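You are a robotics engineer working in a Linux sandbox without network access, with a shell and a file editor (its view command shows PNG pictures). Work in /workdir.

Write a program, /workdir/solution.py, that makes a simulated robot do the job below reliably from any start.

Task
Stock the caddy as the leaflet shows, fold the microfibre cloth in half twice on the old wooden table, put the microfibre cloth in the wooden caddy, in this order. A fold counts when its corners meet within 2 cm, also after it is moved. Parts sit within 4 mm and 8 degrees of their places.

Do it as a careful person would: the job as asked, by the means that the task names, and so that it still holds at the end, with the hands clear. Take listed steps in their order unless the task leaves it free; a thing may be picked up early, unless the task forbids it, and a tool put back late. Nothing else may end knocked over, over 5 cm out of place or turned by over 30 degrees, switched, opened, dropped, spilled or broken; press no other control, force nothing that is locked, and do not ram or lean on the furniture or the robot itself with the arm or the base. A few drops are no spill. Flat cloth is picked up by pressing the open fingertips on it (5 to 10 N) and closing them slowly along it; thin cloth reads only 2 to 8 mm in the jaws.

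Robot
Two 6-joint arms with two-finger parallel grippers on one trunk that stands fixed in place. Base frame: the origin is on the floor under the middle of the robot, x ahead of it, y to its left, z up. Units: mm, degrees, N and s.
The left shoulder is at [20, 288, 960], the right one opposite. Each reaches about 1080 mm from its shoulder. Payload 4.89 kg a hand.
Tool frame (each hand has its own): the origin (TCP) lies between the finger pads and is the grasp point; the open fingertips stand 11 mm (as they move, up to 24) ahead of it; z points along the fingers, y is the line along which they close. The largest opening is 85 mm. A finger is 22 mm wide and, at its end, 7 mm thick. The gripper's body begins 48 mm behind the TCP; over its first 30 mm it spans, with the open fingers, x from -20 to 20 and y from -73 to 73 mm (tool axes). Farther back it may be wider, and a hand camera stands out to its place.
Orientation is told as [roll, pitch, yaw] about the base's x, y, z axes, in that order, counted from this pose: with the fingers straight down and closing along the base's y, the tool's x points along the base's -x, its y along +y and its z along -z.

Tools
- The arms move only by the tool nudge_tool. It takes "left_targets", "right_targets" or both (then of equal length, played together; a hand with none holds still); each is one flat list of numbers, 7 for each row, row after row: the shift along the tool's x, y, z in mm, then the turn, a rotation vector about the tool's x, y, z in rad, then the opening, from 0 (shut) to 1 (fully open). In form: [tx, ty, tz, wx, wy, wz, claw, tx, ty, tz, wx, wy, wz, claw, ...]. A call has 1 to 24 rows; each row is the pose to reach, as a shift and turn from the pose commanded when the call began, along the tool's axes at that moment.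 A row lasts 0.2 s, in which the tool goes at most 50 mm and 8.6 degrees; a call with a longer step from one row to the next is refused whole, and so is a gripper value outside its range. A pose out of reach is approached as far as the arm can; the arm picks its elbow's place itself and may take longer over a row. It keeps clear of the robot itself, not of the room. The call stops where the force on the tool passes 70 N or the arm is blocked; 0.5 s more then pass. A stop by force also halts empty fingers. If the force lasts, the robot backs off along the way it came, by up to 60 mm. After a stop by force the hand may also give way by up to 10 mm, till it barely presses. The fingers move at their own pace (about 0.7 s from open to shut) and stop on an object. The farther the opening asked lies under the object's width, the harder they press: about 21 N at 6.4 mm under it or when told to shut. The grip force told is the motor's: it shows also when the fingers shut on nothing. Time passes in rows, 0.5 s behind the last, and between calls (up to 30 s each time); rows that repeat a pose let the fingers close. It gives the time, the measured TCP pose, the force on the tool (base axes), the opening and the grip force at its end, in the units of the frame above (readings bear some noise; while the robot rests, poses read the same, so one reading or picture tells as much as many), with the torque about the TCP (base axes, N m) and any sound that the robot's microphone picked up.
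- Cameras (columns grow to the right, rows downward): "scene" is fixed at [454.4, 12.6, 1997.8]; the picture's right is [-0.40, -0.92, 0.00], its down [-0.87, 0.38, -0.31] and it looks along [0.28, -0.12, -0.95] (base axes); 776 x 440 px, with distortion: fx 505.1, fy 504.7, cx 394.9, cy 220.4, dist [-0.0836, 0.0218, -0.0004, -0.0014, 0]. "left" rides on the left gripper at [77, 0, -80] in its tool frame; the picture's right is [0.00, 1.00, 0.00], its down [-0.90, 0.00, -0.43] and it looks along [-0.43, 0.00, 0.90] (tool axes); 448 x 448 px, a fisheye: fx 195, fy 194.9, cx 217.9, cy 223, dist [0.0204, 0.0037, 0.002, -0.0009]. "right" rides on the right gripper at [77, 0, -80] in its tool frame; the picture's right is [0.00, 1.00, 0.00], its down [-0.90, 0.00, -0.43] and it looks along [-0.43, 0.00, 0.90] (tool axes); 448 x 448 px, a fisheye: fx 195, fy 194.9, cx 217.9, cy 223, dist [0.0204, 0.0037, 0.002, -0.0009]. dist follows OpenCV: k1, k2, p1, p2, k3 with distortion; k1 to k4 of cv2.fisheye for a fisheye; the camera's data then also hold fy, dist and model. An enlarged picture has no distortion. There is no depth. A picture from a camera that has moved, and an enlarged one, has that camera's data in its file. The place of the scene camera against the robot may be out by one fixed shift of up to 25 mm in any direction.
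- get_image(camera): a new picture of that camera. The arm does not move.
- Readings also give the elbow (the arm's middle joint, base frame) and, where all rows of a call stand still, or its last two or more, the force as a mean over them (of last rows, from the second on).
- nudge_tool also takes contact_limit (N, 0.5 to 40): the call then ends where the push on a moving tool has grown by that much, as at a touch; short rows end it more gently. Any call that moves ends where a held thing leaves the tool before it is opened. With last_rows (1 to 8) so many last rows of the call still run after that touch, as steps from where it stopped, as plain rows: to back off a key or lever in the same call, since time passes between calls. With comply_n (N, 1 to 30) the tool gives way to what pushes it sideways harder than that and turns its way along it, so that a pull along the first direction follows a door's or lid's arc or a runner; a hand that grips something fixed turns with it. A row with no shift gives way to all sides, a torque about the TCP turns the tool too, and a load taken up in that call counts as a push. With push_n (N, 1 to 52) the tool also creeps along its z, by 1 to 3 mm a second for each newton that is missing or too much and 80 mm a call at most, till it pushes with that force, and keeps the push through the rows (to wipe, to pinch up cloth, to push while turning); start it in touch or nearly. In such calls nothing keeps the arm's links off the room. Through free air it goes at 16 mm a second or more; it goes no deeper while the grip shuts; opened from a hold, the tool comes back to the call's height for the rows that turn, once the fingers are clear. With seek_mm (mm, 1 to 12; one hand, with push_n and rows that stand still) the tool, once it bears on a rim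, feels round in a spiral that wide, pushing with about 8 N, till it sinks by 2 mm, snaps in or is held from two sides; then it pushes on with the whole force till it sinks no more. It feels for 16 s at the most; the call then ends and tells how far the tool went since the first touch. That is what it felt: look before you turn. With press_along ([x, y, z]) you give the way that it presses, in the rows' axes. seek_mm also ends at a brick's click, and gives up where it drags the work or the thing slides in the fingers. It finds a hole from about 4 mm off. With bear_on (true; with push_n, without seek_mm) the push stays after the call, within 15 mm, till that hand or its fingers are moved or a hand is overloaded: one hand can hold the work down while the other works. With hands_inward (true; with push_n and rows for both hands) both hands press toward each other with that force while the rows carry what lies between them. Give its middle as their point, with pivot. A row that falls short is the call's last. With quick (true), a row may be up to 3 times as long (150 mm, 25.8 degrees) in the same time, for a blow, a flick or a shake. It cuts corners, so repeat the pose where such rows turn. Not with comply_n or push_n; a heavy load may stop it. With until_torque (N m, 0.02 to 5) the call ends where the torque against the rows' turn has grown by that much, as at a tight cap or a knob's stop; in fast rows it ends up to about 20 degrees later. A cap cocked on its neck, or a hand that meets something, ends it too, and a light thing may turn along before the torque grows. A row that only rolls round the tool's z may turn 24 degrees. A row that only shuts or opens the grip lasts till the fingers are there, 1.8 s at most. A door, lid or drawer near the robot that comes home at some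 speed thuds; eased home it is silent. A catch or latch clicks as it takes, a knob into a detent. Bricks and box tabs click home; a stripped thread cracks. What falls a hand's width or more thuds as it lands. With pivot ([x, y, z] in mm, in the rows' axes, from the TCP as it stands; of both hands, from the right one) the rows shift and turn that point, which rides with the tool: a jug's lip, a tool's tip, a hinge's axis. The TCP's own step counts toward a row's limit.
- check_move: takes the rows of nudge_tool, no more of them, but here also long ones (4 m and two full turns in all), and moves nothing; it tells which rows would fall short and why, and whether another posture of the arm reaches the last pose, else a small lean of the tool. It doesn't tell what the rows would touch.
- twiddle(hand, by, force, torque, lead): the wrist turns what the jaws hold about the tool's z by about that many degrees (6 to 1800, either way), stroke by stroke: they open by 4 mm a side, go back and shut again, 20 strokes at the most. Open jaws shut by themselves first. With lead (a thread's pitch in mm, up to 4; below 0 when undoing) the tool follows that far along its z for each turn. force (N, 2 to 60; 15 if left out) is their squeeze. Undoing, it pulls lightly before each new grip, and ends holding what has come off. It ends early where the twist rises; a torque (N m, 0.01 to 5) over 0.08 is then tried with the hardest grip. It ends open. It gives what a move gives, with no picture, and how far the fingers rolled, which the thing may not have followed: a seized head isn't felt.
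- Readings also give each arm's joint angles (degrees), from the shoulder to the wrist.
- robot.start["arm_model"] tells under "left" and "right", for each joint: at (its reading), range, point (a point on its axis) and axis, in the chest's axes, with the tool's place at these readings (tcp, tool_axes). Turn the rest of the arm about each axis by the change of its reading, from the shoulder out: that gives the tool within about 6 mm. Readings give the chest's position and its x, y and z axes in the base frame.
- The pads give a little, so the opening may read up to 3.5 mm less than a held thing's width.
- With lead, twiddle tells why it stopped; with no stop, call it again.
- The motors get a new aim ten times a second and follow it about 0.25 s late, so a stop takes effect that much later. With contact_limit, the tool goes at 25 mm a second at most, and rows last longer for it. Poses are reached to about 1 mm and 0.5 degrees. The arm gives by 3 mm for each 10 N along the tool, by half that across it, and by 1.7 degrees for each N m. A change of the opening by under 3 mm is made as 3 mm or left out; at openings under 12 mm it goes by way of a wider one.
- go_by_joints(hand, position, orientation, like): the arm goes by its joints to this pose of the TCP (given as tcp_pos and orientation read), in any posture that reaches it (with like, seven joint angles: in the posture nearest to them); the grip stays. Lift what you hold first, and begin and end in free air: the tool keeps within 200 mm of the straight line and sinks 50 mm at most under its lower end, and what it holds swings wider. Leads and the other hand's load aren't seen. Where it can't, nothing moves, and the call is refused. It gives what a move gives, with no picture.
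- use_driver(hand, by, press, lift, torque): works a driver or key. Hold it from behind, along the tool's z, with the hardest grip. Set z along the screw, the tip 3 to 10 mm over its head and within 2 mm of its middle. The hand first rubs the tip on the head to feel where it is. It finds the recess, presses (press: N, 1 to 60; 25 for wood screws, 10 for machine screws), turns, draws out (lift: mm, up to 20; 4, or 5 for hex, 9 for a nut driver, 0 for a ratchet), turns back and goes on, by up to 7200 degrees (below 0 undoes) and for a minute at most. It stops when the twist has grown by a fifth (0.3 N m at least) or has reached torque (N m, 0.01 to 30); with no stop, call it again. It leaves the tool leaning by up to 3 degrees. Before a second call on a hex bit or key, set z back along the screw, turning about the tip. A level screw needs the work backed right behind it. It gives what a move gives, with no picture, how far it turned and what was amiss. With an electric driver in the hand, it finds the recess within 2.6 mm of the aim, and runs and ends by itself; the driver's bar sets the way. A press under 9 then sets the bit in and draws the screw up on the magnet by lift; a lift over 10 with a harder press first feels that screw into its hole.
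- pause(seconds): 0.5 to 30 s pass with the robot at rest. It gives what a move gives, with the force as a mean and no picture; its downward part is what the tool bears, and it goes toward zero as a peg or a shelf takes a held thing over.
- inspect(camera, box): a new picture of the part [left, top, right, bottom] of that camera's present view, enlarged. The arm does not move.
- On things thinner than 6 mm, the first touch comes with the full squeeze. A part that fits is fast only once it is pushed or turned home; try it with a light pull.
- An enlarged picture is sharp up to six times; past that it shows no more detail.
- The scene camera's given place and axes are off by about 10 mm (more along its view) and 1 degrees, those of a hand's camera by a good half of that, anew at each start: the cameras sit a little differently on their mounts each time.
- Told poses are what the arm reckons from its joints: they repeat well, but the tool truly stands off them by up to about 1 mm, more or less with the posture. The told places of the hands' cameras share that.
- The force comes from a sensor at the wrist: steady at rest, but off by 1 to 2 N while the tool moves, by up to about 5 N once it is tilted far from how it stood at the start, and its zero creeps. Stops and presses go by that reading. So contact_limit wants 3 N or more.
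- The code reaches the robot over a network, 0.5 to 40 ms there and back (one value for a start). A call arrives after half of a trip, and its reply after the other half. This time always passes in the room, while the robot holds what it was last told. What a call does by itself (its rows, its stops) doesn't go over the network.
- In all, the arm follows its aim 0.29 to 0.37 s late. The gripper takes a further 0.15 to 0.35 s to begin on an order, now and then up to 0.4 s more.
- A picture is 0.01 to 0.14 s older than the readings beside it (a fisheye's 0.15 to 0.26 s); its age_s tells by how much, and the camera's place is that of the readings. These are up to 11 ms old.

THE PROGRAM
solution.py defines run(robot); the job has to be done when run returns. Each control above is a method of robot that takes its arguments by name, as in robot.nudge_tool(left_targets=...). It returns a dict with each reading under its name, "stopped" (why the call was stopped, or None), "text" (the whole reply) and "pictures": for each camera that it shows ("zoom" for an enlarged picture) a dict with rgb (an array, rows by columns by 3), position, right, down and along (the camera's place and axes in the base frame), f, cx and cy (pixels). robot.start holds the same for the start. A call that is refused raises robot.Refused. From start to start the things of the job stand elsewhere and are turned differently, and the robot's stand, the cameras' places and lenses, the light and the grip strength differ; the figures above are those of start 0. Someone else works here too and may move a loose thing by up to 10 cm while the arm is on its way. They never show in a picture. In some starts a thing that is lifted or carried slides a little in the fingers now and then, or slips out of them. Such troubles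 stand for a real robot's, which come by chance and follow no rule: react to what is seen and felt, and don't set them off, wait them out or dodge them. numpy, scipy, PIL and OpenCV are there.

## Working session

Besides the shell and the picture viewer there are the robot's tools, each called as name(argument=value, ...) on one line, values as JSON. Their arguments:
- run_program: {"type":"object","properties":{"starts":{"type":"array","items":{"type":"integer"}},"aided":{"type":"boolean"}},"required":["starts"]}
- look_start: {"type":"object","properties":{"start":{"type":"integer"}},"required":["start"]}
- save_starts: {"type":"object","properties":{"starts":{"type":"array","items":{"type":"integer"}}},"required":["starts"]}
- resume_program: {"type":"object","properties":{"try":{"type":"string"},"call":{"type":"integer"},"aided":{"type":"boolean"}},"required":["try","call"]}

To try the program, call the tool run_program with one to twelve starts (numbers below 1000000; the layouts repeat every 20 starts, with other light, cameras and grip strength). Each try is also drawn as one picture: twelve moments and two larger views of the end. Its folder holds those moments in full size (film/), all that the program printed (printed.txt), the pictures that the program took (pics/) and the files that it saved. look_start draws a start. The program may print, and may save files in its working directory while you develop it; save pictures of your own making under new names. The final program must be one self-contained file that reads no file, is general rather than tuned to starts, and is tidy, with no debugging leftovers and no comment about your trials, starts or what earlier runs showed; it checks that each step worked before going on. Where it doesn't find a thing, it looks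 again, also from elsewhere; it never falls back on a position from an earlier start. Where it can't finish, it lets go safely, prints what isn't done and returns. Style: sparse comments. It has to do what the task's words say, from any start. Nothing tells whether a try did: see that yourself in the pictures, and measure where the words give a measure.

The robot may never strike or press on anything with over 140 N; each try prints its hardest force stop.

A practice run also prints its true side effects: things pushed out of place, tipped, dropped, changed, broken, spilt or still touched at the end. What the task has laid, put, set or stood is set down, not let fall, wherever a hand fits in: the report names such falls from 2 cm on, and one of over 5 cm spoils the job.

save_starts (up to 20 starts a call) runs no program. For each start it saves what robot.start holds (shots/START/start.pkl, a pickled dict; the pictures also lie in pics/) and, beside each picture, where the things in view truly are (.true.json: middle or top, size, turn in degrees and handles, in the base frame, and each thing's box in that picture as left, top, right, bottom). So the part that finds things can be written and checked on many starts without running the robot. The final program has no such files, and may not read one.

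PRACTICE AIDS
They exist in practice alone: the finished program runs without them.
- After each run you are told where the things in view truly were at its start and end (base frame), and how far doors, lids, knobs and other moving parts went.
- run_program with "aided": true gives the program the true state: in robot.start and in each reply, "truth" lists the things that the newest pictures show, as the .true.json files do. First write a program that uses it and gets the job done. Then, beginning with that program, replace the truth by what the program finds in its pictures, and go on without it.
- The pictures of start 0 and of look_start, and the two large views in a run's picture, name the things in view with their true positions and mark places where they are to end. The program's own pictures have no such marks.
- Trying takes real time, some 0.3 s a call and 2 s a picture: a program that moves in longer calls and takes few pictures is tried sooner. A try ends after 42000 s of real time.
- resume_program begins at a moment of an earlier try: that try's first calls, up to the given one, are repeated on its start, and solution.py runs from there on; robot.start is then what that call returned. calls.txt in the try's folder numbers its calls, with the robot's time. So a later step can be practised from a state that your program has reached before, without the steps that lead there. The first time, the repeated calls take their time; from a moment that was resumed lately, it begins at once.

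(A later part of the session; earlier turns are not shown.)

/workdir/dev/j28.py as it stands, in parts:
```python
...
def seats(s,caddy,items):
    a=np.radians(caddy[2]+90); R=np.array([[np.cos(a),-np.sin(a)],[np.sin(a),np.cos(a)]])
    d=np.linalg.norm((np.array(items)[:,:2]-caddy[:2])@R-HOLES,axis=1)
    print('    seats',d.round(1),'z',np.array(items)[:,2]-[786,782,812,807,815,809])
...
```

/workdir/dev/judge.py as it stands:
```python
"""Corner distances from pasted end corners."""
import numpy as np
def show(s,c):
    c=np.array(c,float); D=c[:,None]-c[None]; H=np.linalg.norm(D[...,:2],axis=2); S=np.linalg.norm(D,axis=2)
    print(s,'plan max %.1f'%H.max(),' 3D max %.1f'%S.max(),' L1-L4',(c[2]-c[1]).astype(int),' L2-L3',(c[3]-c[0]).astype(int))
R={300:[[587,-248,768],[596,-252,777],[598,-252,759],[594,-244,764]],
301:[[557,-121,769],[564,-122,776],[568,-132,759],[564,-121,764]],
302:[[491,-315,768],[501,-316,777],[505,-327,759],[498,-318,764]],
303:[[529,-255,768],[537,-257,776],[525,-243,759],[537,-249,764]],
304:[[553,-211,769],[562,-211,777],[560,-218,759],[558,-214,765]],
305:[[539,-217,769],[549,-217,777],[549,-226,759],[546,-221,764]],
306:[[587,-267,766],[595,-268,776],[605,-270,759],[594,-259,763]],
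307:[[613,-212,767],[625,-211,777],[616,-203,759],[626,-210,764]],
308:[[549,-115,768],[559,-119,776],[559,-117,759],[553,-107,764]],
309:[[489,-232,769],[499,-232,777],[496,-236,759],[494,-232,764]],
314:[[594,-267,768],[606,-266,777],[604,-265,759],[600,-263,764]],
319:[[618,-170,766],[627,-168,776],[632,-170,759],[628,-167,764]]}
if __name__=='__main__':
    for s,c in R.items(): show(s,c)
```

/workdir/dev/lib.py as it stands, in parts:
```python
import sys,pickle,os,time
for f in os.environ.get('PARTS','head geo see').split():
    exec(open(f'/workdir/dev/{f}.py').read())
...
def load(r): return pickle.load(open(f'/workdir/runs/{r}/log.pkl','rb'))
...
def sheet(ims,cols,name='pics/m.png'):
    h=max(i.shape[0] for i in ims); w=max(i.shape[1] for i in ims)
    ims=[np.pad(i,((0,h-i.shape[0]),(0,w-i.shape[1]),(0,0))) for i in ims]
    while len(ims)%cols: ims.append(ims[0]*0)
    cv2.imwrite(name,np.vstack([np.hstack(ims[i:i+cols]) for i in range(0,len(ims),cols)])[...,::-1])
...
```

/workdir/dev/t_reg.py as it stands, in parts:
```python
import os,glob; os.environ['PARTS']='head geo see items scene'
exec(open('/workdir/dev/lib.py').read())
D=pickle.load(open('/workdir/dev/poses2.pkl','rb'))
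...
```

```bash
cd /workdir && sed -n 1,520p solution.py
```

```text
"""Stock the caddy as its leaflet shows, fold the cloth in half twice and lay it in the caddy."""
from collections import namedtuple
from contextlib import suppress
from functools import partial

import cv2
import numpy as np
from scipy.ndimage import gaussian_filter1d, maximum_filter
from scipy.optimize import least_squares
from scipy.sparse import coo_matrix
from scipy.sparse.csgraph import dijkstra
from scipy.spatial.distance import cdist
from scipy.spatial.transform import Rotation as Rot

HANDS = ('left', 'right')
BASES = {'left': np.array([60.0, 420.0, 960.0]), 'right': np.array([60.0, -420.0, 960.0])}
OUTWARD = {'left': np.array([0.0, 130.0, 0.0]), 'right': np.array([0.0, -130.0, 0.0])}
UP = np.array([0.0, 0.0, 1.0])
TABLE = 750.0
RIM, FLOOR = TABLE + 30, TABLE + 6
LIFT = 20.0
ABOVE_ALL = TABLE + 140

# In the leaflet's order. hole: x, y, radius in the caddy's frame (x toward the holes).
# parts: stacked cylinders (from, to, radius, colour). hold: height and width where it is gripped.
Kind = namedtuple('Kind', 'name hole hold parts')
KINDS = [
    Kind('screw jar', (120, -58, 28), (44, 56),
         ((1.5, 27.5, 27, 'orange'), (27.5, 49, 27.2, 'any'), (49, 52, 26, 'orange'), (52, 59, 28, 'orange'),
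          (59, 61, 26.5, 'orange'))),
    Kind('grease tub', (122, 58, 24), (40, 48),
         ((1.5, 44, 23, 'green'), (44, 50, 24, 'green'), (50, 52, 22.5, 'green'))),
    Kind('cleaner can', (76, 0, 20), (76, 38),
         ((1.5, 87, 19, 'blue'), (87, 90, 17, 'blue'), (90, 109, 18, 'white'), (109, 112, 15.6, 'white'))),
    Kind('oil bottle', (69, -76, 16), (52, 30),
         ((1.5, 68, 15, 'yellow'), (68, 79.5, 7.7, 'red'), (79.5, 90, 3.6, 'red'), (90, 102, 1.8, 'red'))),
    Kind('torch', (138, 1, 14), (99, 31),
         ((1.5, 94, 13, 'black'), (94, 116, 15.5, 'black'), (116, 117.5, 13, 'white'))),
    Kind('brush', (69, 76, 12), (51, 22),
         ((1.5, 61, 11, 'red'), (61, 75.5, 10.3, 'any'), (75.5, 87, 10.5, 'grey'), (87, 96, 11.5, 'grey'),
          (96, 107, 8.7, 'grey'))),
]
# Hue rises from the first figure to the second and falls from the third to the fourth; then saturation's rise.
HUES = {'red': (-20, -8, 12, 17, (0.3, 0.5)), 'orange': (8, 13, 23, 28, (0.2, 0.45)),
        'yellow': (34, 39, 54, 64, (0.52, 0.66)), 'green': (70, 100, 165, 185, (0.08, 0.2)),
        'blue': (192, 206, 235, 255, (0.14, 0.3))}


class Failed(Exception):
    """The job can't go on."""


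class Retry(Exception):
    """This attempt at a step came to nothing."""


def unit(v):
    v = np.asarray(v, float)
    return v / np.maximum(np.linalg.norm(v, axis=-1, keepdims=True), 1e-9)


def at(p, z):
    return np.array([p[0], p[1], z], float)


def apart(P, q):
    """Level distance."""
    return np.linalg.norm(np.asarray(P)[..., :2] - np.asarray(q)[..., :2], axis=-1)


def turn(deg, axis=UP):
    return Rot.from_rotvec(unit(axis) * np.radians(deg)).as_matrix()


def tool(yaw=0.0, pitch=0.0, roll=0.0):
    return Rot.from_euler('xyz', [roll, pitch, yaw], degrees=True).as_matrix() @ np.diag([-1.0, 1.0, -1.0])


def rotvec(R):
    return Rot.from_matrix(R).as_rotvec()


def heading(v):
    return float(np.degrees(np.arctan2(v[1], v[0])))


def ramp(x, a, b):
    return np.clip((x - a) / (b - a), 0, 1)


def grid(*axes):
    return np.stack(np.meshgrid(*axes, indexing='ij'), -1).astype(float)


def ring(n):
    a = np.linspace(0, 2 * np.pi, n, endpoint=False)
    return np.c_[np.cos(a), np.sin(a), np.zeros(n)]


def tips(width):
    """How far the fingertips stand ahead of the TCP."""
    return float(np.interp(width, [0, 21, 42, 64, 85], [24, 24, 22.1, 17.7, 10.7]))


def hand_boxes(width):
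    """Fingers, links, body, wrist and camera as boxes in the tool's frame."""
    w, t = width / 2, tips(width)
    return np.array([[[-12, w, t - 38], [12, w + 8, t]],
                     [[-12, -w - 8, t - 38], [12, -w, t]],
                     [[-20, w + 1, -48], [20, w + 29, t - 36]],
                     [[-20, -w - 29, -48], [20, -w - 1, t - 36]],
                     [[-20, -73, -78], [20, 73, -48]],
                     [[-38, -65, -110], [38, 65, -78]],
                     [[-54, -45, -290], [45, 45, -78]],
                     [[38, -26, -120], [102, 26, -58]]], float)


def underhang(R, width):
    """How far the hand reaches below the TCP."""
    boxes = hand_boxes(width)
    return -np.minimum(boxes[:, 0] * R[2], boxes[:, 1] * R[2]).sum(1).min()


def wrist(hand, p, R):
    """The two joints behind the hand, the link that leads on from them and the normal of the arm's plane."""
    side = 1 if hand == 'left' else -1
    w = p - 242 * R[:, 2] - BASES[hand]
    a = np.arctan2(w[..., 1], w[..., 0]) + side * np.arcsin(134 / np.maximum(np.hypot(w[..., 0], w[..., 1]), 134))
    across = np.stack([-np.sin(a), np.cos(a), 0 * a], -1)
    link = unit(np.cross(R[:, 2], across))
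    return BASES[hand] + w - 100 * link + np.array([0 * across, 134 * side * across]), link, across


def posture(hand, p, R):
    """The arm's spare reach, its wrist roll and its wrist bend (degrees) at a pose of the TCP."""
    joints, link, across = wrist(hand, p, R)
    arm = joints[1] - BASES[hand]
    spare = np.minimum(817 - np.linalg.norm(arm, axis=-1), (arm * np.cross(across, UP)).sum(-1) - 130)
    return spare, np.degrees(np.arctan2(link @ R[:, 1], -link @ R[:, 0])), np.degrees(np.arccos(across @ R[:, 2]))


def reachable(hand, p, R, spare=6):
    left, roll, bend = posture(hand, p, R)
    return (left > spare) & (np.abs(roll) < 164 + 8 * (spare < 4)) & (np.abs(bend - 90) < 62 + 4 * (spare < 4))


def leaned(hand, p, R, pivot=None):
    """The pose, tipped about a point (the fingertips) toward the arm's base as far as it takes to be in reach."""
    pivot = p + tips(0) * R[:, 2] if pivot is None else pivot
    for angle in range(0, 37, 2):
        S = turn(angle, np.cross(UP, BASES[hand] - p))
        if reachable(hand, pivot + S @ (p - pivot), S @ R):
            break
    return pivot + S @ (p - pivot), S @ R


def clearance(p, R, width, points):
    """Least distance, up to 40, of the right hand and wrist from the points and from just under the table's top."""
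    joints = wrist('right', p, R)[0]
    least = min(40.0, p[2] - underhang(R, width) - TABLE + 8, joints[:, 2].min() - 62 - TABLE,
                cdist(joints, points).min() - 62)
    q = (points - p) @ R
    q = q[(np.abs(q[:, 0] - 24) < 120) & (np.abs(q[:, 1]) < 115) & (q[:, 2] < 65)]
    boxes = hand_boxes(width)
    d = np.abs(q[:, None] - boxes.mean(1)) - (boxes[:, 1] - boxes[:, 0]) / 2
    return (np.linalg.norm(np.maximum(d, 0), axis=2) + np.minimum(d.max(2), 0)).min(initial=least)


def way(hand, p0, R0, p1, R1):
    """A straight move that turns about the upright the way the wrist allows: pose(t), length, angle."""
    q = Rot.from_matrix(R1 @ R0.T).as_quat()
    twist = (np.degrees(2 * np.arctan2(q[2], q[3])) + 180) % 360 - 180
    wanted = posture(hand, p0, R0)[1] - posture(hand, p1, R1)[1]
    twist += 360 * np.round((wanted - twist) / 360)
    lean = rotvec(R0.T @ turn(-twist) @ R1)
    shift = np.asarray(p1, float) - p0

    def pose(t):
        return p0 + t * shift, turn(t * twist) @ R0 @ Rot.from_rotvec(t * lean).as_matrix()

    return pose, np.linalg.norm(shift), abs(twist) + np.degrees(np.linalg.norm(lean))


def hand_cloud(width):
    return np.vstack([grid(*(np.linspace(a, b, int((b - a) / 9) + 2) for a, b in box.T)).reshape(-1, 3)
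                      for box in hand_boxes(width)])


def lowest_levels(tops, cell, shape):
    """For each cell of a height map, the least height of the shape's origin that keeps it on top."""
    shape = shape[np.argsort(shape[:, 2])]
    offsets, first = np.unique(np.round(shape[:, :2] / cell).astype(int), axis=0, return_index=True)
    pad = np.abs(offsets).max()
    padded, levels = np.pad(tops, pad), np.zeros_like(tops)
    for (i, j), z in zip(offsets + pad, shape[first, 2]):
        np.maximum(levels, padded[i:i + tops.shape[0], j:j + tops.shape[1]] - np.float32(z), out=levels)
    return levels


def cheapest_path(costs, heights, start, end):
    """The indices of the cheapest path through a grid of (turn, x, y); climbing counts as way."""
    index = np.arange(costs.size).reshape(costs.shape)
    cuts = {-1: (slice(1, None), slice(None, -1)), 0: (slice(None), slice(None)), 1: (slice(None, -1), slice(1, None))}
    weights, rows, columns = [], [], []
    for step in ((1, 0, 0), (0, 1, 0), (0, 0, 1), (0, 1, 1), (0, 1, -1)):
        a, b = zip(*(cuts[s] for s in step))
        weight = (costs[a] + costs[b]) * (np.linalg.norm(step) + np.abs(heights[a] - heights[b]))
        for values, part in ((weights, weight), (rows, index[a]), (columns, index[b])):
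            values.append(part[np.isfinite(weight)])
    graph = coo_matrix((np.concatenate(weights), (np.concatenate(rows), np.concatenate(columns))), (costs.size,) * 2)
    before = dijkstra(graph.tocsr(), False, index[end], True)[1]
    path = [index[start]]
    while before[path[-1]] >= 0:
        path.append(before[path[-1]])
    return np.unravel_index(path, costs.shape) if path[-1] == index[end] else None


def route(start, end, shape, points, ground, margin, nearest):
    """Poses that take a shape in the right hand from start to above end, low over the ground and round the points."""
    (p0, R0), (p1, R1) = start, end
    pose, _, angle = way('right', p0, R0, p1, R1)
    poses = [pose(t) for t in np.linspace(0, 1, int(angle / 10) + 2)]
    cell, low, high = max(4, margin / 2), np.minimum(p0, p1), np.maximum(p0, p1)
    cells = grid(*(np.arange(a - 300, b + 300, cell) for a, b in zip(low[:2], high[:2])), [0])[:, :, 0]

    def index(P):
        steps = np.round((P - cells[0, 0])[..., :2] / cell).astype(int)
        return tuple(np.clip(steps, 0, np.array(cells.shape[:2]) - 1).T)

    tops, k = ground(cells).astype('f4'), 2 * int(margin / cell) + 1
    under = cv2.erode(tops, np.ones((7, 7), 'u1'))
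    np.maximum.at(tops, index(points), points[:, 2])
    tops = cv2.dilate(tops, cv2.getStructuringElement(cv2.MORPH_ELLIPSE, (k, k)))
    corner = [min(low[0] - cell, max(nearest, low[0] - 150)), low[1] - 15, 0]
    allowed = ((cells >= corner) & (cells <= high + 120)).all(-1)
    levels, costs = np.zeros((2, len(poses), *tops.shape), 'f4')
    ball = 62 * unit(grid(np.arange(-8, 9), np.arange(-8, 9), [-4]).reshape(-1, 3))
    for i, (p, R) in enumerate(poses):
        joints = [joint - p + ball for joint in wrist('right', p, R)[0]]
        levels[i] = lowest_levels(tops, cell, np.vstack([shape @ R.T, *joints])) + LIFT
        bottom = levels[i] + (shape @ R[2]).min()
        ok = allowed & (bottom < ABOVE_ALL + 25)
        ok[ok] = reachable('right', cells[ok] + np.outer(levels[i][ok], UP), R, 2)
        costs[i] = np.where(ok, 1 + np.maximum(bottom - under, LIFT) / 6, np.inf)
    path = cheapest_path(costs, levels / cell, (0, *index(p0)), (len(poses) - 1, *index(p1)))
    if path is None:
        return None
    places = np.vstack([p0, cells[path[1:]][1:-1], p1])
    heights = maximum_filter(levels[path], 5, mode='nearest')
    return [(at(places[i], heights[i]), poses[path[0][i]][1]) for i in [*range(0, len(heights) - 1, 2), -1]]


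class Boxes:
    """Boxes in a frame, as something that hides the view."""

    def __init__(self, p, R, boxes):
        self.p, self.R, self.boxes = p, R, np.array(boxes, float)

    def blocks(self, eye, P, grow=0.0):
        o, d = (eye - self.p) @ self.R, (P - eye) @ self.R
        d = np.where(np.abs(d) < 1e-6, 1e-6, d)
        hit = np.zeros(P.shape[:-1], bool)
        for low, high in self.boxes:
            a, b = (low - grow - o) / d, (high + grow - o) / d
            enter, leave = np.minimum(a, b).max(-1), np.maximum(a, b).min(-1)
            hit |= (enter <= leave) & (enter <= 1) & (leave >= 0)
        return hit


class View:
    """A picture with its camera. fix: how that camera truly sits (shift, turn), in its own axes."""

    def __init__(self, pic, fix, hand=None):
        self.pic, self.hand = pic, hand
        self.rgb = np.asarray(pic['rgb'])
        self.f = np.array([pic['f'], pic.get('fy', pic['f'])], float)
        self.c = np.array([pic['cx'], pic['cy']]) - 0.5
        self.fisheye = pic.get('model') == 'fisheye'
        self.told = Rot.from_matrix(np.array([pic[k] for k in ('right', 'down', 'along')], float).T)
        self.tone = np.sqrt(self.rgb.astype('f4'))
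        self.tints = None
        self.mount(fix)

    def mount(self, fix):
        self.eye = np.asarray(self.pic['position'], float) + self.told.apply(fix[:3])
        self.axes = (self.told * Rot.from_rotvec(fix[3:])).as_matrix()

    def project(self, P):
        d = (P - self.eye) @ self.axes
        if self.fisheye:
            r = np.maximum(np.hypot(d[..., 0], d[..., 1]), 1e-9)
            a = np.minimum(np.arctan2(r, d[..., 2]), 1.5)
            s = a * np.polyval([*self.pic['dist'][::-1], 1], a * a) / r
        else:
            s = 1 / np.maximum(d[..., 2], 1e-3)
        return d[..., :2] * s[..., None] * self.f + self.c

    def inside(self, uv):
        ok = ((uv > 4) & (uv < np.array(self.rgb.shape[1::-1]) - 5)).all(-1)
        return ok & (np.linalg.norm(uv - self.c, axis=-1) < 212) if self.fisheye else ok

    def sees(self, P, things=()):
        """Which points are in the picture, hidden neither by the hand nor by the things."""
        p, R, width = self.hand
        ok = self.inside(self.project(P)) & ~Boxes(p, R, hand_boxes(width)[:-1]).blocks(self.eye, P)
        for thing in things:
            ok &= ~thing.blocks(self.eye, P, 1.5)
        return ok

    def flat(self, image, P):
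        uv = self.project(P).astype('f4')
        return cv2.remap(image, uv[..., 0], uv[..., 1], cv2.INTER_LINEAR, borderMode=cv2.BORDER_REPLICATE)

    def tint(self, colour):
        """How well each pixel fits a colour, from 0 to 1."""
        if self.tints is None:
            h, s, v = cv2.split(cv2.cvtColor(cv2.GaussianBlur(self.rgb.astype('f4') / 255, (0, 0), 0.6),
                                             cv2.COLOR_RGB2HSV))
            h, burnt, v = (h + 60) % 360 - 60, ramp(v, 0.9, 0.97), v / np.percentile(v, 85)
            self.tints = {name: ramp(h, a, b) * ramp(h, d, c) * ramp(s, *strong) * ramp(v, 0.06, 0.14)
                          for name, (a, b, c, d, strong) in HUES.items()}
            light_yellow = burnt * ramp(h, 48, 54) * ramp(h, 68, 62) * ramp(s, 0.14, 0.28)
            self.tints.update(white=ramp(s, 0.36, 0.16) * ramp(v, 0.25, 0.55), any=np.ones_like(v),
                              black=ramp(v, 0.5, 0.33) * ramp(s, 0.55, 0.38), pale=1 - s,
                              grey=ramp(v, 0.85, 0.55) * ramp(s, 0.4, 0.24), burnt=burnt * ramp(s, 0.45, 0.3),
                              yellow=np.maximum(self.tints['yellow'], light_yellow))
        return self.tints[colour]

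    def shows(self, colour, P):
        uv = np.clip(np.round(self.project(P)).astype(int), 0, np.array(self.rgb.shape[1::-1]) - 1)
        return self.tint(colour)[uv[..., 1], uv[..., 0]]

    def edges(self, P, T, reach, image=None):
        """The strongest edge within reach (px) of each point, across its tangent: place, normal, strength."""
        uv = self.project(P)
        t = unit(self.project(P + 0.2 * T) - uv)
        n = t[:, ::-1] * [1, -1]
        s = np.arange(-reach - 2.5, reach + 2.6, 0.5)
        cut = 0
        for k in (-1, 0, 1):
            q = ((uv + k * t)[:, None] + n[:, None] * s[:, None]).astype('f4')
            cut = cut + cv2.remap(self.tone if image is None else image, q[..., 0], q[..., 1], cv2.INTER_CUBIC,
                                  borderMode=cv2.BORDER_REPLICATE) / 3
        g = np.linalg.norm(np.atleast_3d(gaussian_filter1d(cut, 1.5, axis=1, order=1)), axis=2)
        peaks = g * (g >= maximum_filter(g, (1, 3))) * np.exp(-0.5 * (s / reach) ** 2)
        i = np.argmax(peaks[:, 4:-4], 1) + 4
        a, b, c = (g[np.arange(len(i)), i + k] for k in (-1, 0, 1))
        off = s[i] + 0.5 * np.clip(0.5 * (a - c) / np.minimum(a - 2 * b + c, -1e-6), -1, 1)
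        return uv + n * off[:, None], n, b * (b >= np.maximum(a, c))

    def contrast(self, P, T, shifts):
        """For each shift of the points, how much of them lies on edges along their tangents, from 0 to 1."""
        step = max(1.0, 1.2 * self.f[0] / np.linalg.norm(P.mean(0) - self.eye))
        n = unit(self.project(P + 0.2 * T) - self.project(P))[:, ::-1] * [step, -step]
        uv = self.project(P + shifts[:, None])
        a, b = (cv2.remap(self.tone, *cv2.split((uv + s * n).astype('f4')), cv2.INTER_LINEAR,
                          borderMode=cv2.BORDER_REPLICATE) for s in (-1, 1))
        change = np.linalg.norm(a - b, axis=2)
        return (change / (change + 1.2)).mean(1)

    def misfit(self, P, found, normals):
        return ((self.project(P) - found) * normals).sum(1)

    def support(self, P, T, mm=0.7):
        """How well an edge bears out each point, from 0 to 1."""
        slack = max(0.8, mm * self.f[0] / np.median(np.linalg.norm(P - self.eye, axis=1)))
        found, n, strength = self.edges(P, T, 3 * slack)
        return ramp(strength, 0.04, 0.14) * ramp(np.abs(self.misfit(P, found, n)), 1.6 * slack, 0.6 * slack)


def solve(residuals, x, scale=0.7):
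    """Least squares that shrugs off outliers."""
    for loss in ('soft_l1', 'cauchy'):
        x = x + least_squares(lambda d: residuals(x + d), np.zeros(len(x)), loss=loss, f_scale=scale,
                              x_scale='jac', max_nfev=25).x
    return x


def track(view, pose, outline, place, reaches, prior=None):
    """Fits pose to the picture's edges. outline(pose) gives model points and tangents, place their frame."""
    for reach in reaches:
        P, T = outline(pose)
        if len(P) < 12:
            break
        o, R = place(pose)
        scale = view.f[0] / np.median(np.linalg.norm(o + P @ R.T - view.eye, axis=1))
        found, n, strength = view.edges(o + P @ R.T, T @ R.T, max(1.5, reach * scale))
        weight = ramp(strength, 0.03, 0.15)

        def residuals(q):
            o, R = place(q)
            return np.r_[weight * view.misfit(o + P @ R.T, found, n), prior(q) if prior else []]

        pose = solve(residuals, pose, max(0.6, 0.25 * scale))
    return pose


def caddy_frame(pose):
    return np.array([pose[0], pose[1], pose[3]]), turn(pose[2])


def caddy_edges(filled):
    """Points and tangents of the edges of the caddy's top."""
    P, T = [], []
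    for kind in KINDS:
        if kind not in filled:
            x, y, r = kind.hole
            P.append([x, y, 0] + r * ring(40))
            T.append(np.cross(UP, ring(40)))
    for x0, x1, y in ((-160, 160, 103), (-154, 45, 97)):
        corners = np.array([[x0, -y, 0], [x1, -y, 0], [x1, y, 0], [x0, y, 0]], float)
        for a, b in zip(corners, np.roll(corners, -1, 0)):
            P.append(np.linspace(a, b, int(np.linalg.norm(b - a) / 5))[1:-1])
            T.append(np.tile(unit(b - a), (len(P[-1]), 1)))
    return np.vstack(P), np.vstack(T)


def caddy_guesses(view, near, span, filled, things, height):
    """The likeliest poses (x, y, yaw, height) of the caddy within span of a point."""
    cell, pad = 2.0, 100
    steps = np.arange(-int(span / cell) - pad, int(span / cell) + pad + 1) * cell
    G = grid(near[0] + steps, near[1] + steps, [height])[:, :, 0]
    seen = view.sees(G, things).astype('f4')
    flat = cv2.GaussianBlur(view.flat(view.tone, G), (0, 0), 0.7)
    gx, gy = np.gradient(flat, axis=(0, 1))
    energy = (gx * gx + gy * gy).sum(2) + 0.05
    fields = [cv2.GaussianBlur(f.sum(2) / energy * seen, (0, 0), 0.7) for f in (gx * gx - gy * gy, 2 * gx * gy)]
    P, T = caddy_edges(filled)
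    guesses = []
    for yaw in np.arange(-42, 42.1, 1.5):
        i, j = np.round((P @ turn(yaw).T)[:, :2] / cell + pad).astype(int).T
        t = T @ turn(yaw).T
        masks = np.zeros((3, 2 * pad + 1, 2 * pad + 1), 'f4')
        masks[:, i, j] = t[:, 1] ** 2 - t[:, 0] ** 2, -2 * t[:, 0] * t[:, 1], np.ones(len(t))
        a, b, count = (cv2.matchTemplate(f, m, cv2.TM_CCORR) for f, m in zip(fields + [seen], masks))
        score = (a + b) / np.maximum(count, 0.45 * len(P))
        for _ in range(2):
            i, j = np.unravel_index(score.argmax(), score.shape)
            guesses.append((score[i, j], np.r_[G[i + pad, j + pad, :2], yaw, height]))
            score[max(i - 2, 0):i + 3, max(j - 2, 0):j + 3] = 0
    return [pose for _, pose in sorted(guesses, key=lambda g: -g[0])[:4]]


def fit_caddy(view, pose, filled, things, loose=False):
    """Refines a pose of the caddy (its height too, if loose) and rates it from 0 to 1."""
    P, T = caddy_edges(filled)

    def outline(q):
        o, R = caddy_frame(q)
        ok = view.sees(o + P @ R.T, things)
        return P[ok], T[ok]

    height = pose[3]
    pose = track(view, pose, outline, lambda q: caddy_frame(q if loose else [*q[:3], height]),
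                 (5, 4, 3, 2, 1.5) if loose else (2.5, 2, 1.2), lambda q: [0.01 * (q[3] - height)])
    (p, t), (o, R) = outline(pose), caddy_frame(pose)
    if len(p) < 40:
        return pose, 0.0
    return pose, view.support(o + p @ R.T, t @ R.T, 1.2 if loose else 0.7).sum() / max(len(p), 0.3 * len(P))


def find_caddy(view, near, span, filled=(), things=(), height=RIM, loose=False):
    guesses = caddy_guesses(view, near, span, filled, things, height)
    return max((fit_caddy(view, g, filled, things, loose) for g in guesses), key=lambda fit: fit[1])


def calibrate(views, poses):
    """The camera's true mounting and the caddy's pose from several views of it, with the share of edges that agree."""
    P, T = caddy_edges(())
    poses = list(poses)
    x = np.r_[np.zeros(6), np.mean(poses, 0)]
    for reach in (4, 2.5):
        marks = []
        for view, pose in zip(views, poses):
            o, R = caddy_frame(pose)
            ok = view.sees(o + P @ R.T)
            found, n, strength = view.edges(o + P[ok] @ R.T, T[ok] @ R.T, reach)
            marks.append((P[ok][strength > 0.08], found[strength > 0.08], n[strength > 0.08]))

        def residuals(x):
            o, R = caddy_frame(x[6:])
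            for view in views:
                view.mount(x[:6] * MOUNT)
            return np.concatenate([v.misfit(o + p @ R.T, found, n) for v, (p, found, n) in zip(views, marks)])

        x = solve(residuals, x)
        agree = np.split(np.abs(residuals(x)) < 1.5, np.cumsum([len(m[0]) for m in marks])[:-1])
        poses = [x[6:]] * len(views)
    return x[:6] * MOUNT, x[6:], min(a.mean() for a in agree)


MOUNT = np.array([1, 1, 1, 0.003, 0.003, 0.003])


SIDEWAYS = grid(np.arange(-8, 9, 2), np.arange(-8, 9, 2), [0]).reshape(-1, 3)
STANDING, LYING, LEANING = np.array([[9, 9, 0, 0, 0], [5, 0, 5, 0, 6], [5, 3, 5, 6, 6]])


def upright(axis):
    """A frame whose z is the axis."""
    x = unit(np.cross([0.0, 1.0, 0.0] if abs(axis[2]) > 0.8 else UP, axis))
    return np.c_[x, np.cross(axis, x), axis]


class Thing:
    """One of the round items, by the middle of its foot and its axis."""

    def __init__(self, kind, foot, axis=UP):
        self.kind, self.foot, self.axis = kind, np.array(foot, float), unit(axis)
        self.frame = upright(self.axis)
        self.length = kind.parts[-1][1]
        self.radius = max(part[2] for part in kind.parts)
        self.middle = self.foot + self.axis * self.length / 2
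        self.stands = self.axis[2] > 0.96

    def moved(self, p, R):
        return Thing(self.kind, p + R @ self.foot, R @ self.axis)

    def cloud(self):
        P = [[0, 0, z] + r * ring(int(r) + 6) for a, b, r, _ in self.kind.parts
```

```bash
cd /workdir && cat > dev/j29.py <<'E'
import numpy as np
exec(open('/workdir/dev/j28.py').read().split("\nR={")[0])
R={324:([690,-135,-87],[[814,-187,786],[809,-71,782],[765,-131,812],[762,-208,807],[827,-127,815],[755,-57,809]],[[550,-216,769],[562,-214,777],[555,-208,759],[554,-211,764]]),
325:([678,-143,-90],[[800,-200,786],[801,-85,782],[754,-143,812],[748,-219,807],[816,-142,815],[748,-66,809]],[[544,-223,768],[554,-222,777],[541,-214,759],[553,-219,764]]),
326:([722,-184,-87],[[844,-237,786],[841,-121,782],[798,-181,812],[794,-257,807],[859,-177,815],[787,-106,809]],[[589,-268,768],[598,-267,776],[583,-257,759],[597,-265,764]]),
327:([748,-131,-89],[[869,-186,786],[869,-69,782],[824,-129,812],[820,-205,807],[886,-126,815],[814,-54,809]],[[605,-211,769],[616,-211,777],[611,-207,759],[608,-209,764]]),
328:([688,-43,-90],[[808,-102,786],[810,14,782],[763,-43,812],[755,-119,807],[826,-41,815],[758,32,809]],[[550,-122,767],[563,-120,777],[563,-116,759],[560,-119,764]]),
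329:([632,-158,-90],[[751,-216,786],[755,-101,782],[708,-159,812],[700,-234,807],[770,-158,815],[702,-81,809]],[[493,-227,768],[503,-232,776],[505,-233,759],[501,-223,764]]),
334:([731,-183,-88],[[854,-235,786],[851,-121,782],[807,-180,812],[803,-256,807],[868,-176,815],[797,-103,809]],[[595,-270,764],[604,-272,775],[611,-268,759],[602,-258,763]]),
339:([762,-96,-91],[[881,-157,786],[885,-41,782],[839,-97,812],[830,-174,807],[899,-99,815],[833,-22,809]],[[618,-169,766],[628,-167,776],[633,-169,759],[629,-167,764]]),
341:([697,-45,-90],[[817,-103,786],[819,13,782],[772,-45,812],[766,-121,807],[835,-45,815],[766,32,809]],[[561,-118,768],[570,-120,777],[575,-123,759],[567,-114,764]]),
347:([748,-131,-89],[[869,-186,786],[870,-70,782],[825,-129,812],[820,-205,807],[885,-127,815],[815,-54,809]],[[612,-211,769],[624,-212,777],[610,-204,759],[621,-210,765]]),
354:([731,-183,-88],[[853,-237,786],[852,-121,782],[807,-180,812],[804,-257,807],[869,-177,815],[796,-105,809]],[[596,-267,767],[609,-267,777],[610,-270,759],[606,-267,764]]),
355:([641,-94,-90],[[762,-151,786],[763,-36,782],[717,-94,812],[710,-169,807],[779,-93,815],[709,-17,809]],[[503,-164,770],[514,-170,777],[508,-167,759],[506,-157,765]])}
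if __name__=='__main__':
    for s,(c,i,k) in R.items(): show(s,k); seats(s,np.array(c,float),i)
E
python dev/j29.py; cmp solution.py bak/solution_028.py && echo same
```

```text
324 plan max 12.2  3D max 20.2  L1-L4 [ -7   6 -18]  L2-L3 [ 4  5 -5]
    seats [1.2 0.4 0.9 1.1 0.8 1.5] z [0 0 0 0 0 0]
325 plan max 15.3  3D max 23.6  L1-L4 [-13   8 -18]  L2-L3 [ 9  4 -4]
    seats [2.2 1.  0.  1.  0.  1.4] z [0 0 0 0 0 0]
326 plan max 18.0  3D max 24.8  L1-L4 [-15  10 -17]  L2-L3 [ 8  3 -4]
    seats [1.6 1.3 1.  1.1 1.4 1.5] z [0 0 0 0 0 0]
327 plan max 11.0  3D max 19.1  L1-L4 [ -5   4 -18]  L2-L3 [ 3  2 -5]
    seats [0.9 1.9 0.7 1.9 1.6 1.7] z [0 0 0 0 0 0]
328 plan max 14.3  3D max 18.4  L1-L4 [  0   4 -18]  L2-L3 [10  3 -3]
    seats [1.  1.  1.  2.  1.  1.4] z [0 0 0 0 0 0]
329 plan max 13.4  3D max 17.1  L1-L4 [  2  -1 -17]  L2-L3 [ 8  4 -4]
    seats [1.  1.4 1.  1.  1.  1.4] z [0 0 0 0 0 0]
334 plan max 16.1  3D max 18.5  L1-L4 [  7   4 -16]  L2-L3 [ 7 12 -1]
    seats [2.1 0.2 0.4 0.7 1.5 1.7] z [0 0 0 0 0 0]
339 plan max 15.0  3D max 17.8  L1-L4 [  5  -2 -17]  L2-L3 [11  2 -2]
    seats [0.9 0.9 1.1 0.9 1.9 1. ] z [0 0 0 0 0 0]
341 plan max 14.9  3D max 18.9  L1-L4 [  5  -3 -18]  L2-L3 [ 6  4 -4]
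    seats [0. 0. 1. 0. 1. 1.] z [0 0 0 0 0 0]
347 plan max 16.1  3D max 24.2  L1-L4 [-14   8 -18]  L2-L3 [ 9  1 -4]
    seats [0.9 1.4 1.2 1.9 1.1 0.7] z [0 0 0 0 0 0]
354 plan max 14.3  3D max 18.3  L1-L4 [  1  -3 -18]  L2-L3 [10  0 -3]
    seats [0.2 1.1 0.4 1.5 0.2 1.4] z [0 0 0 0 0 0]
355 plan max 15.3  3D max 19.4  L1-L4 [ -6   3 -18]  L2-L3 [ 3  7 -5]
    seats [1.4 0.  0.  1.  0.  1.4] z [0 0 0 0 0 0]
same
```

```bash
cd /workdir
cat > dev/t_side.py <<'E'
import os,glob; os.environ['PARTS']='head geo see'
exec(open('/workdir/dev/lib.py').read())
ims=[]
for r in sys.argv[1:]:
    L,T=load(r); I=[e for e in L if e['tag'].split(' ')[0] in('pre','post','hang')][:3]
    for e in I:
        im=np.ascontiguousarray(e['pic']['rgb']); print(r,e['tag'],im.shape,e['p'],e['w'])
        im=cv2.resize(im,(420,420),interpolation=cv2.INTER_AREA)
        im=(255*(im/255.)**0.6).astype('u1')
        cv2.putText(im,r[-3:]+' '+e['tag'],(5,18),0,.6,(255,255,0),2); ims.append(im)
sheet(ims,3)
E
python dev/t_side.py 027_start311 027_start300 027_start306
```

```text
027_start311 pre A (448, 448, 3) [621.5 123.3 790.6] 51.3
027_start311 post A (448, 448, 3) [617.8 124.2 781.7] 11.5
027_start311 hang A (448, 448, 3) [415.  123.1 945. ] 10.3
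027_start300 pre A (448, 448, 3) [662.9 125.1 789.2] 51.2
027_start300 post A (448, 448, 3) [659.7 126.4 782.1] 12.3
027_start300 hang A (448, 448, 3) [465.2 125.6 944.2] 11.2
027_start306 pre A (448, 448, 3) [669.7 123.4 789.3] 50.8
027_start306 post A (448, 448, 3) [666.9 124.7 782.6] 11.6
027_start306 hang A (448, 448, 3) [466.  123.8 944.3] 11.2
```

View /workdir/pics/m.png

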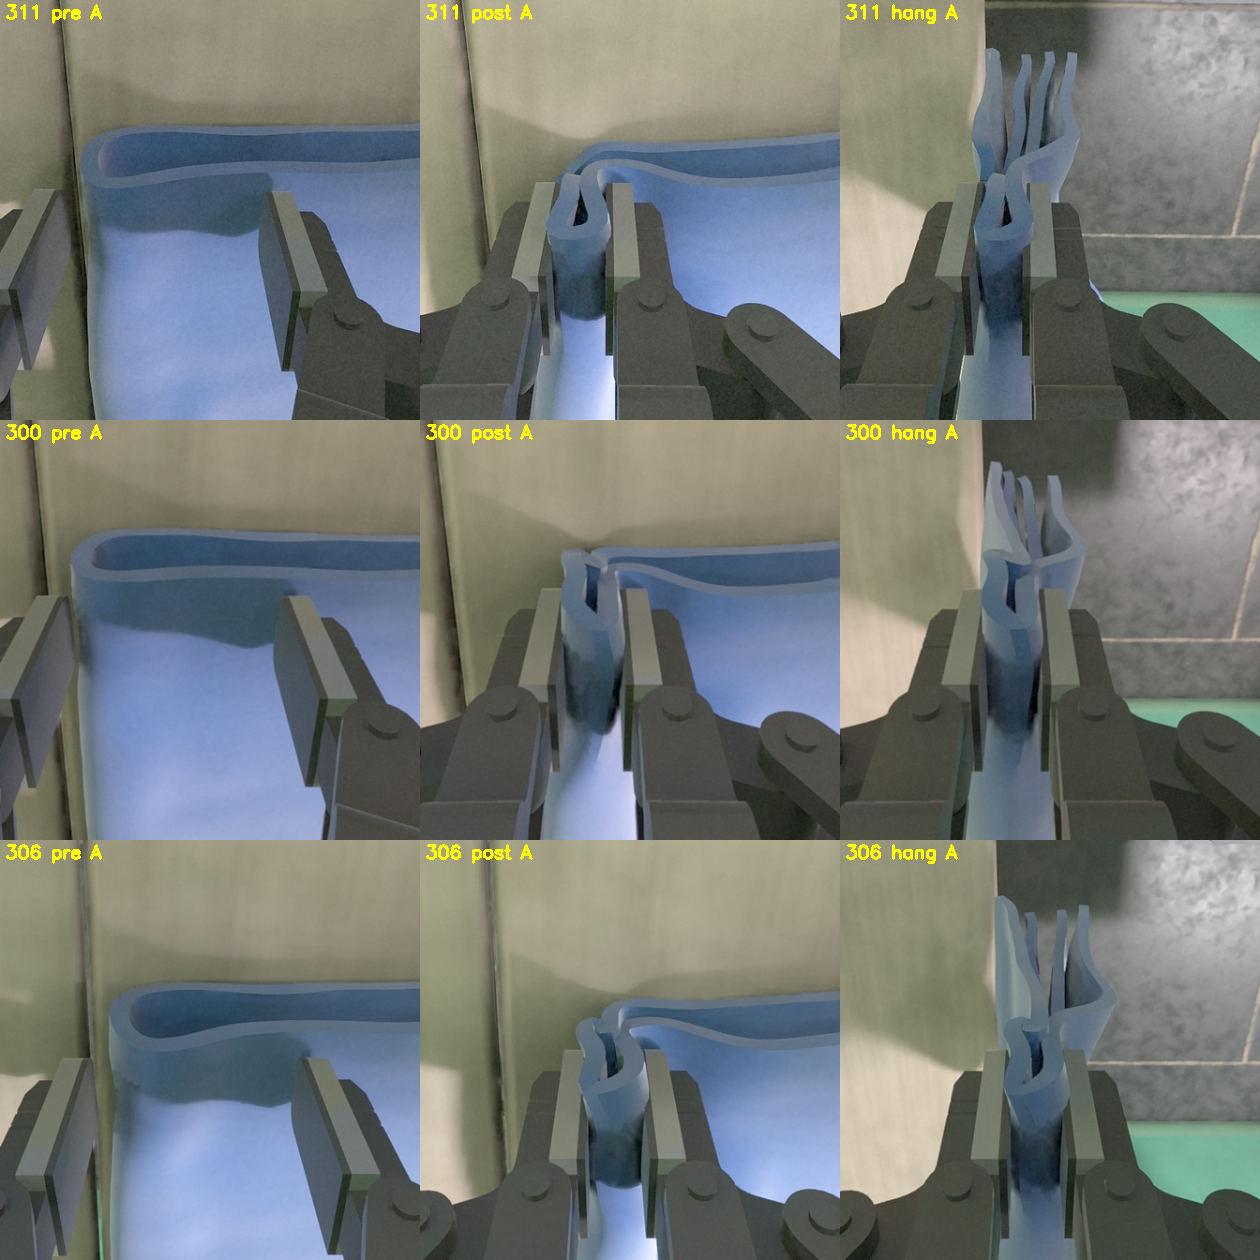

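```bash
cd /workdir && for s in 325 326 347; do echo $s; tail -42 runs/029_start$s/calls.txt | grep get_image | tr '\n' ';'; echo; done; cat dev/mk.sh; cat dev/bench.py | head -120; ls runs/029_start325/pics | tail -12
```

```text
325
154 338.5 s get_image;167 373.6 s get_image;172 385.4 s get_image;177 397.9 s get_image;180 401.1 s get_image;182 403.8 s get_image;185 407.0 s get_image;191 420.7 s get_image;
326
155 346.1 s get_image;168 382.0 s get_image;173 393.7 s get_image;179 410.1 s get_image;182 413.5 s get_image;184 415.4 s get_image;187 418.7 s get_image;193 432.4 s get_image;
347
157 358.4 s get_image;170 395.9 s get_image;175 407.9 s get_image;180 423.9 s get_image;183 427.4 s get_image;185 429.0 s get_image;188 432.5 s get_image;194 446.6 s get_image;
#!/bin/bash
cd /workdir/dev; for f in "$@"; do cat $f.py; done > ../solution.py; cd ..; python -m pyflakes solution.py 2>/dev/null | head; python -c "import solution"


class Bench:
    """What stands where on the table, kept up to date from the pictures."""

    def __init__(self, body):
        self.body = body
        self.loose, self.filled = {}, []
        self.caddy = self.leaflet = self.edge = None

    def things(self, but=None):
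        return [t for t in [*self.loose.values(), *map(self.caddy.seated, self.filled)] if t.kind is not but]

    def obstacles(self, but=None):
        return np.vstack([self.leaflet] + [t.cloud() for t in self.things(but)])

    def places(self):
        return {None: self.caddy.top, **{t.kind: t.middle for t in self.things()}}

    def changed(self, places):
        return any(kind not in places or np.linalg.norm(p - places[kind]) > 7 for kind, p in self.places().items())

    def survey(self):
        """Finds the caddy, learns from it how the camera truly sits, and then finds the rest."""
        body = self.body
        body.go({'left': PARK})
        for eye in ((690, -250, 1170), (640, -90, 1170), (760, -300, 1150), (600, -200, 1120)):
            body.fix = np.zeros(6)
            views = [body.look_from(eye, tool())]
            pose, rating = find_caddy(views[0], eye, 300, loose=True)
            if rating < 0.4:
                continue
            for dx, dy, z, yaw, pitch in ((60, -170, 1050, 0, 0), (40, -80, 1070, 80, 0), (-10, -40, 1040, 140, -15),
                                          (40, 60, 1040, -80, 0), (-90, 100, 1110, 10, -25)):
                views.append(body.look_from((pose[0] + dx, pose[1] + dy, z), tool(yaw, pitch)))
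            poses = [find_caddy(view, pose, 30, height=pose[3], loose=True)[0] for view in views]
            body.fix, pose, agree = calibrate(views, poses)
            self.caddy = Caddy(pose)
            foot, yaw, seen = find_leaflet([views[0], views[-1]], at(pose, TABLE))
            self.leaflet = leaflet_cloud(foot, yaw)
            self.edge, sharp = find_edge(views, self.caddy)
            note('survey', body.fix / MOUNT, pose, agree, seen, sharp)
            if agree > 0.7 and abs(pose[3] - RIM) < 4 and seen > 0.25 and sharp > 0.35:
                for kind in KINDS:
                    self.locate(views, kind, at(pose, 0) + [60, -120, 0], 380, 0.2)
                return
        raise Failed('the caddy, the leaflet and the table could not be made out')

    def locate(self, views, kind, near, span, least, stood=True):
        """Looks for an item within span of a point, in any posture, and notes where it is."""
        others, seat = [self.caddy, *self.things(kind)], self.caddy.seated(kind)
        steps = np.arange(-span, span + 1, 5)
        spots = grid(near[0] + steps, near[1] + steps, [0]).reshape(-1, 3)
        spots = spots[spots[:, 0] > self.edge]
        spots[:, 2] = self.caddy.ground(spots)
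        marks = spots[:, None] + grid([-12, 0, 12], [-12, 0, 12], [12, 35]).reshape(-1, 3)
        hint = np.mean([(view.shows(kind.parts[0][3], marks) * view.inside(view.project(marks))).max(1)
                        for view in views], 0)
        spots = spots[(hint > 0.3) | (apart(spots, near) < 20)]
        guesses = [(spots[apart(spots, seat.foot) > 7], UP), (seat.foot[None], UP)]
        thing, rating = best_thing(views, kind, guesses, others)
        if rating < (least if stood else 0.65):
            guesses = fallen(kind, spots[np.round(spots[:, :2].sum(1) / 5) % 2 == 0], self.caddy.ground)
            other, better = best_thing(views, kind, guesses, others, keep=40)
            note('fallen', better)
            if better > max(rating + 0.05, 0.3):
                thing, rating = other, better
        note('locate', kind.name, len(views), span, rating, thing=thing)
        if rating < least:
            return False
        self.forget(kind)
        if thing.stands and apart(thing.foot, seat.foot) < 7:
            self.filled.append(kind)
        else:
            self.loose[kind] = thing
        return True

    def forget(self, kind):
        self.loose.pop(kind, None)
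        self.filled = [other for other in self.filled if other is not kind]

    def follow_caddy(self, view, held=()):
        """Finds the caddy anew, in case it was moved; tells whether the picture shows it."""
        things = [*self.loose.values(), *held]
        pose, rating = fit_caddy(view, self.caddy.pose, self.filled, [*self.things(), *held])
        if rating < 0.8:
            other = find_caddy(view, pose, 130, self.filled, things, pose[3])[0]
            other, better = fit_caddy(view, other, self.filled, things + [*map(Caddy(other).seated, self.filled)])
            if better > max(rating + 0.12, 0.66):
                pose, rating = other, better
        note('caddy', rating, caddy=pose)
        if rating > 0.6:
            self.caddy = Caddy(pose)
        return rating > 0.6

    def follow_things(self, view, but=None, held=()):
        """Looks for the loose items near the hand that are no longer where they were."""
        for kind, thing in list(self.loose.items()):
            others = [self.caddy, *self.things(kind), *held]
            spine = thing.foot + np.outer([0.1, 0.5, 0.9], thing.axis) * thing.length
            if kind is not but and np.linalg.norm(thing.middle - view.eye) < 380 and view.sees(spine, others).all():
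                match = colour_match([view], kind, thing.foot[None], thing.axis, others)[0]
                if match * edge_match(view, thing, others) < 0.2:
                    self.locate([view], kind, thing.middle, 130, 0.42)
205_right.json
205_right.png
211_right.json
211_right.png
214_right.json
214_right.png
216_right.json
216_right.png
219_right.json
219_right.png
226_right.json
226_right.png
```

```bash
cd /workdir && sed -n 1,78p dev/scene.py; cat dev/main.py; cat dev/final.py
```

```text
class Caddy:
    def __init__(self, pose):
        self.pose = np.array(pose, float)
        self.top, self.frame = caddy_frame(self.pose)

    def point(self, x, y, z):
        return at(self.top + self.frame @ [x, y, 0], z)

    def seated(self, kind):
        return Thing(kind, self.point(*kind.hole[:2], FLOOR))

    def ground(self, P):
        """The height of the wood under the points, with the holes taken as closed."""
        x, y = np.moveaxis((P - self.top) @ self.frame, -1, 0)[:2]
        within = (x > -154) & (x < 45) & (np.abs(y) < 97)
        return np.where(within, FLOOR, np.where((np.abs(x) < 160) & (np.abs(y) < 103), RIM, TABLE))

    def blocks(self, eye, P, grow=0.0):
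        hit = np.zeros(P.shape[:-1], bool)
        for z in (RIM - 1, RIM - 9, RIM - 17):
            t = (eye[2] - z) / np.maximum(eye[2] - P[..., 2:], 1)
            hit |= (P[..., 2] < z - grow) & (self.ground(eye + t * (P - eye)) > z)
        return hit

    def cloud(self):
        P = caddy_edges(())[0]
        P = np.vstack([P, P - 13 * UP, grid(np.arange(50, 160, 9), np.arange(-99, 100, 9), [0]).reshape(-1, 3)])
        return at(self.top, RIM) + P @ self.frame.T


def page(across, up):
    """Points of the leaflet's front page, from the middle of its footprint."""
    across, up = np.broadcast_arrays(np.asarray(across, float), np.asarray(up, float))
    return np.stack([96 * up - 88, 210 * across, 265 * up], -1).reshape(-1, 3)


def find_leaflet(views, near):
    """The middle and the turn of the leaflet that stands behind the caddy, and a rating."""
    t = np.linspace(0, 1, 9)
    inner = np.vstack([page(1.9 * t - 0.95, 0.03), page(-0.965, 0.8 * t), page(0.965, 0.8 * t)])
    outer = np.vstack([page(1.9 * t - 0.95, 0.0) - [14, 0, 0], page(-1.07, 0.8 * t), page(1.07, 0.8 * t)])
    feet = near + grid(np.arange(220, 560, 8), np.arange(-160, 480, 8), [0]).reshape(-1, 3)
    best = -1.0, None, None
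    for yaw in range(-27, 28, 3):
        total, count = np.zeros((2, len(feet)))
        for view in views:
            A, B = (feet[:, None] + P @ turn(yaw).T for P in (inner, outer))
            seen = view.sees(A[:, 1::3]).repeat(3, 1)
            a, b = (view.flat(view.tint('pale'), P) for P in (A, B))
            total += (seen * view.shows('white', A) * np.tanh((a - b) / 0.08)).sum(1)
            count += seen.sum(1)
        rating = total / (count + 15)
        if rating.max() > best[0]:
            best = rating.max(), feet[rating.argmax()], yaw
    return best[1], best[2], best[0]


def leaflet_cloud(foot, yaw):
    front = page(*np.meshgrid(np.linspace(-1.02, 1.02, 36), np.linspace(0, 1, 24))) - [5, 0, 0]
    return foot + np.vstack([front, front[np.abs(front[:, 1]) > 205] * [-1, 1, 1]]) @ turn(yaw).T


def find_edge(views, caddy):
    """The x of the table's near edge, and a rating."""
    xs = np.arange(caddy.top[0] - 420, caddy.top[0] - 140)
    G = grid(xs, caddy.top[1] + np.arange(-160, 480, 8), [TABLE])[:, :, 0]
    total, count = np.zeros((2, len(xs)))
    for view in views:
        seen = view.sees(G, [caddy])
        near, far = (sum(view.flat(view.tone[..., 0], G + [s * d, 0, 0]) for d in (2, 5, 9)) / 3 for s in (-1, 1))
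        total += (seen * np.tanh((far - near) / 2)).sum(1)
        count += seen.sum(1)
    rating = gaussian_filter1d(total / (count + 20), 2)
    return float(xs[rating.argmax()]), rating.max()




def run(robot):
    bench = Bench(Body(robot))
    stocker, folder = Stocker(bench), Folder(bench)
    steps = [('finding the things', bench.survey),
             *((f'putting the {kind.name} in its hole', partial(stocker.stock, kind)) for kind in KINDS),
             ('checking the stocked caddy', stocker.check),
             ('the first fold', partial(folder.bring_to, 1)),
             ('the second fold', partial(folder.bring_to, 2)),
             ('putting the cloth in the caddy', partial(folder.bring_to, 3))]
    for i, (name, step) in enumerate(steps):
        try:
            step()
        except Exception as error:
            print(f'Stopped at {name}: {error}. Not done:', ', '.join(name for name, _ in steps[i:]))
            with suppress(robot.Refused):
                folder.set_down()
                stocker.set_down()
            return
    print('Done: the caddy is stocked, and the cloth lies in it, folded twice.')
"""Builds the final solution.py: the modules without note() calls."""
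import re,subprocess
src=''.join(open(f'/workdir/dev/{f}.py').read() for f in 'head geo see items scene body bench stock fold main'.split())
src=re.sub(r'(?m)^ *note\(.*\)\n','',src)
assert 'note(' not in src and 'TUNE' not in src
open('/workdir/solution.py','w').write(src)
print(subprocess.run('cd /workdir; python -m pyflakes solution.py; python -c "import solution"; wc -l solution.py; awk "length>120{print FILENAME,FNR,length}" solution.py',shell=True,capture_output=True,text=True))
```

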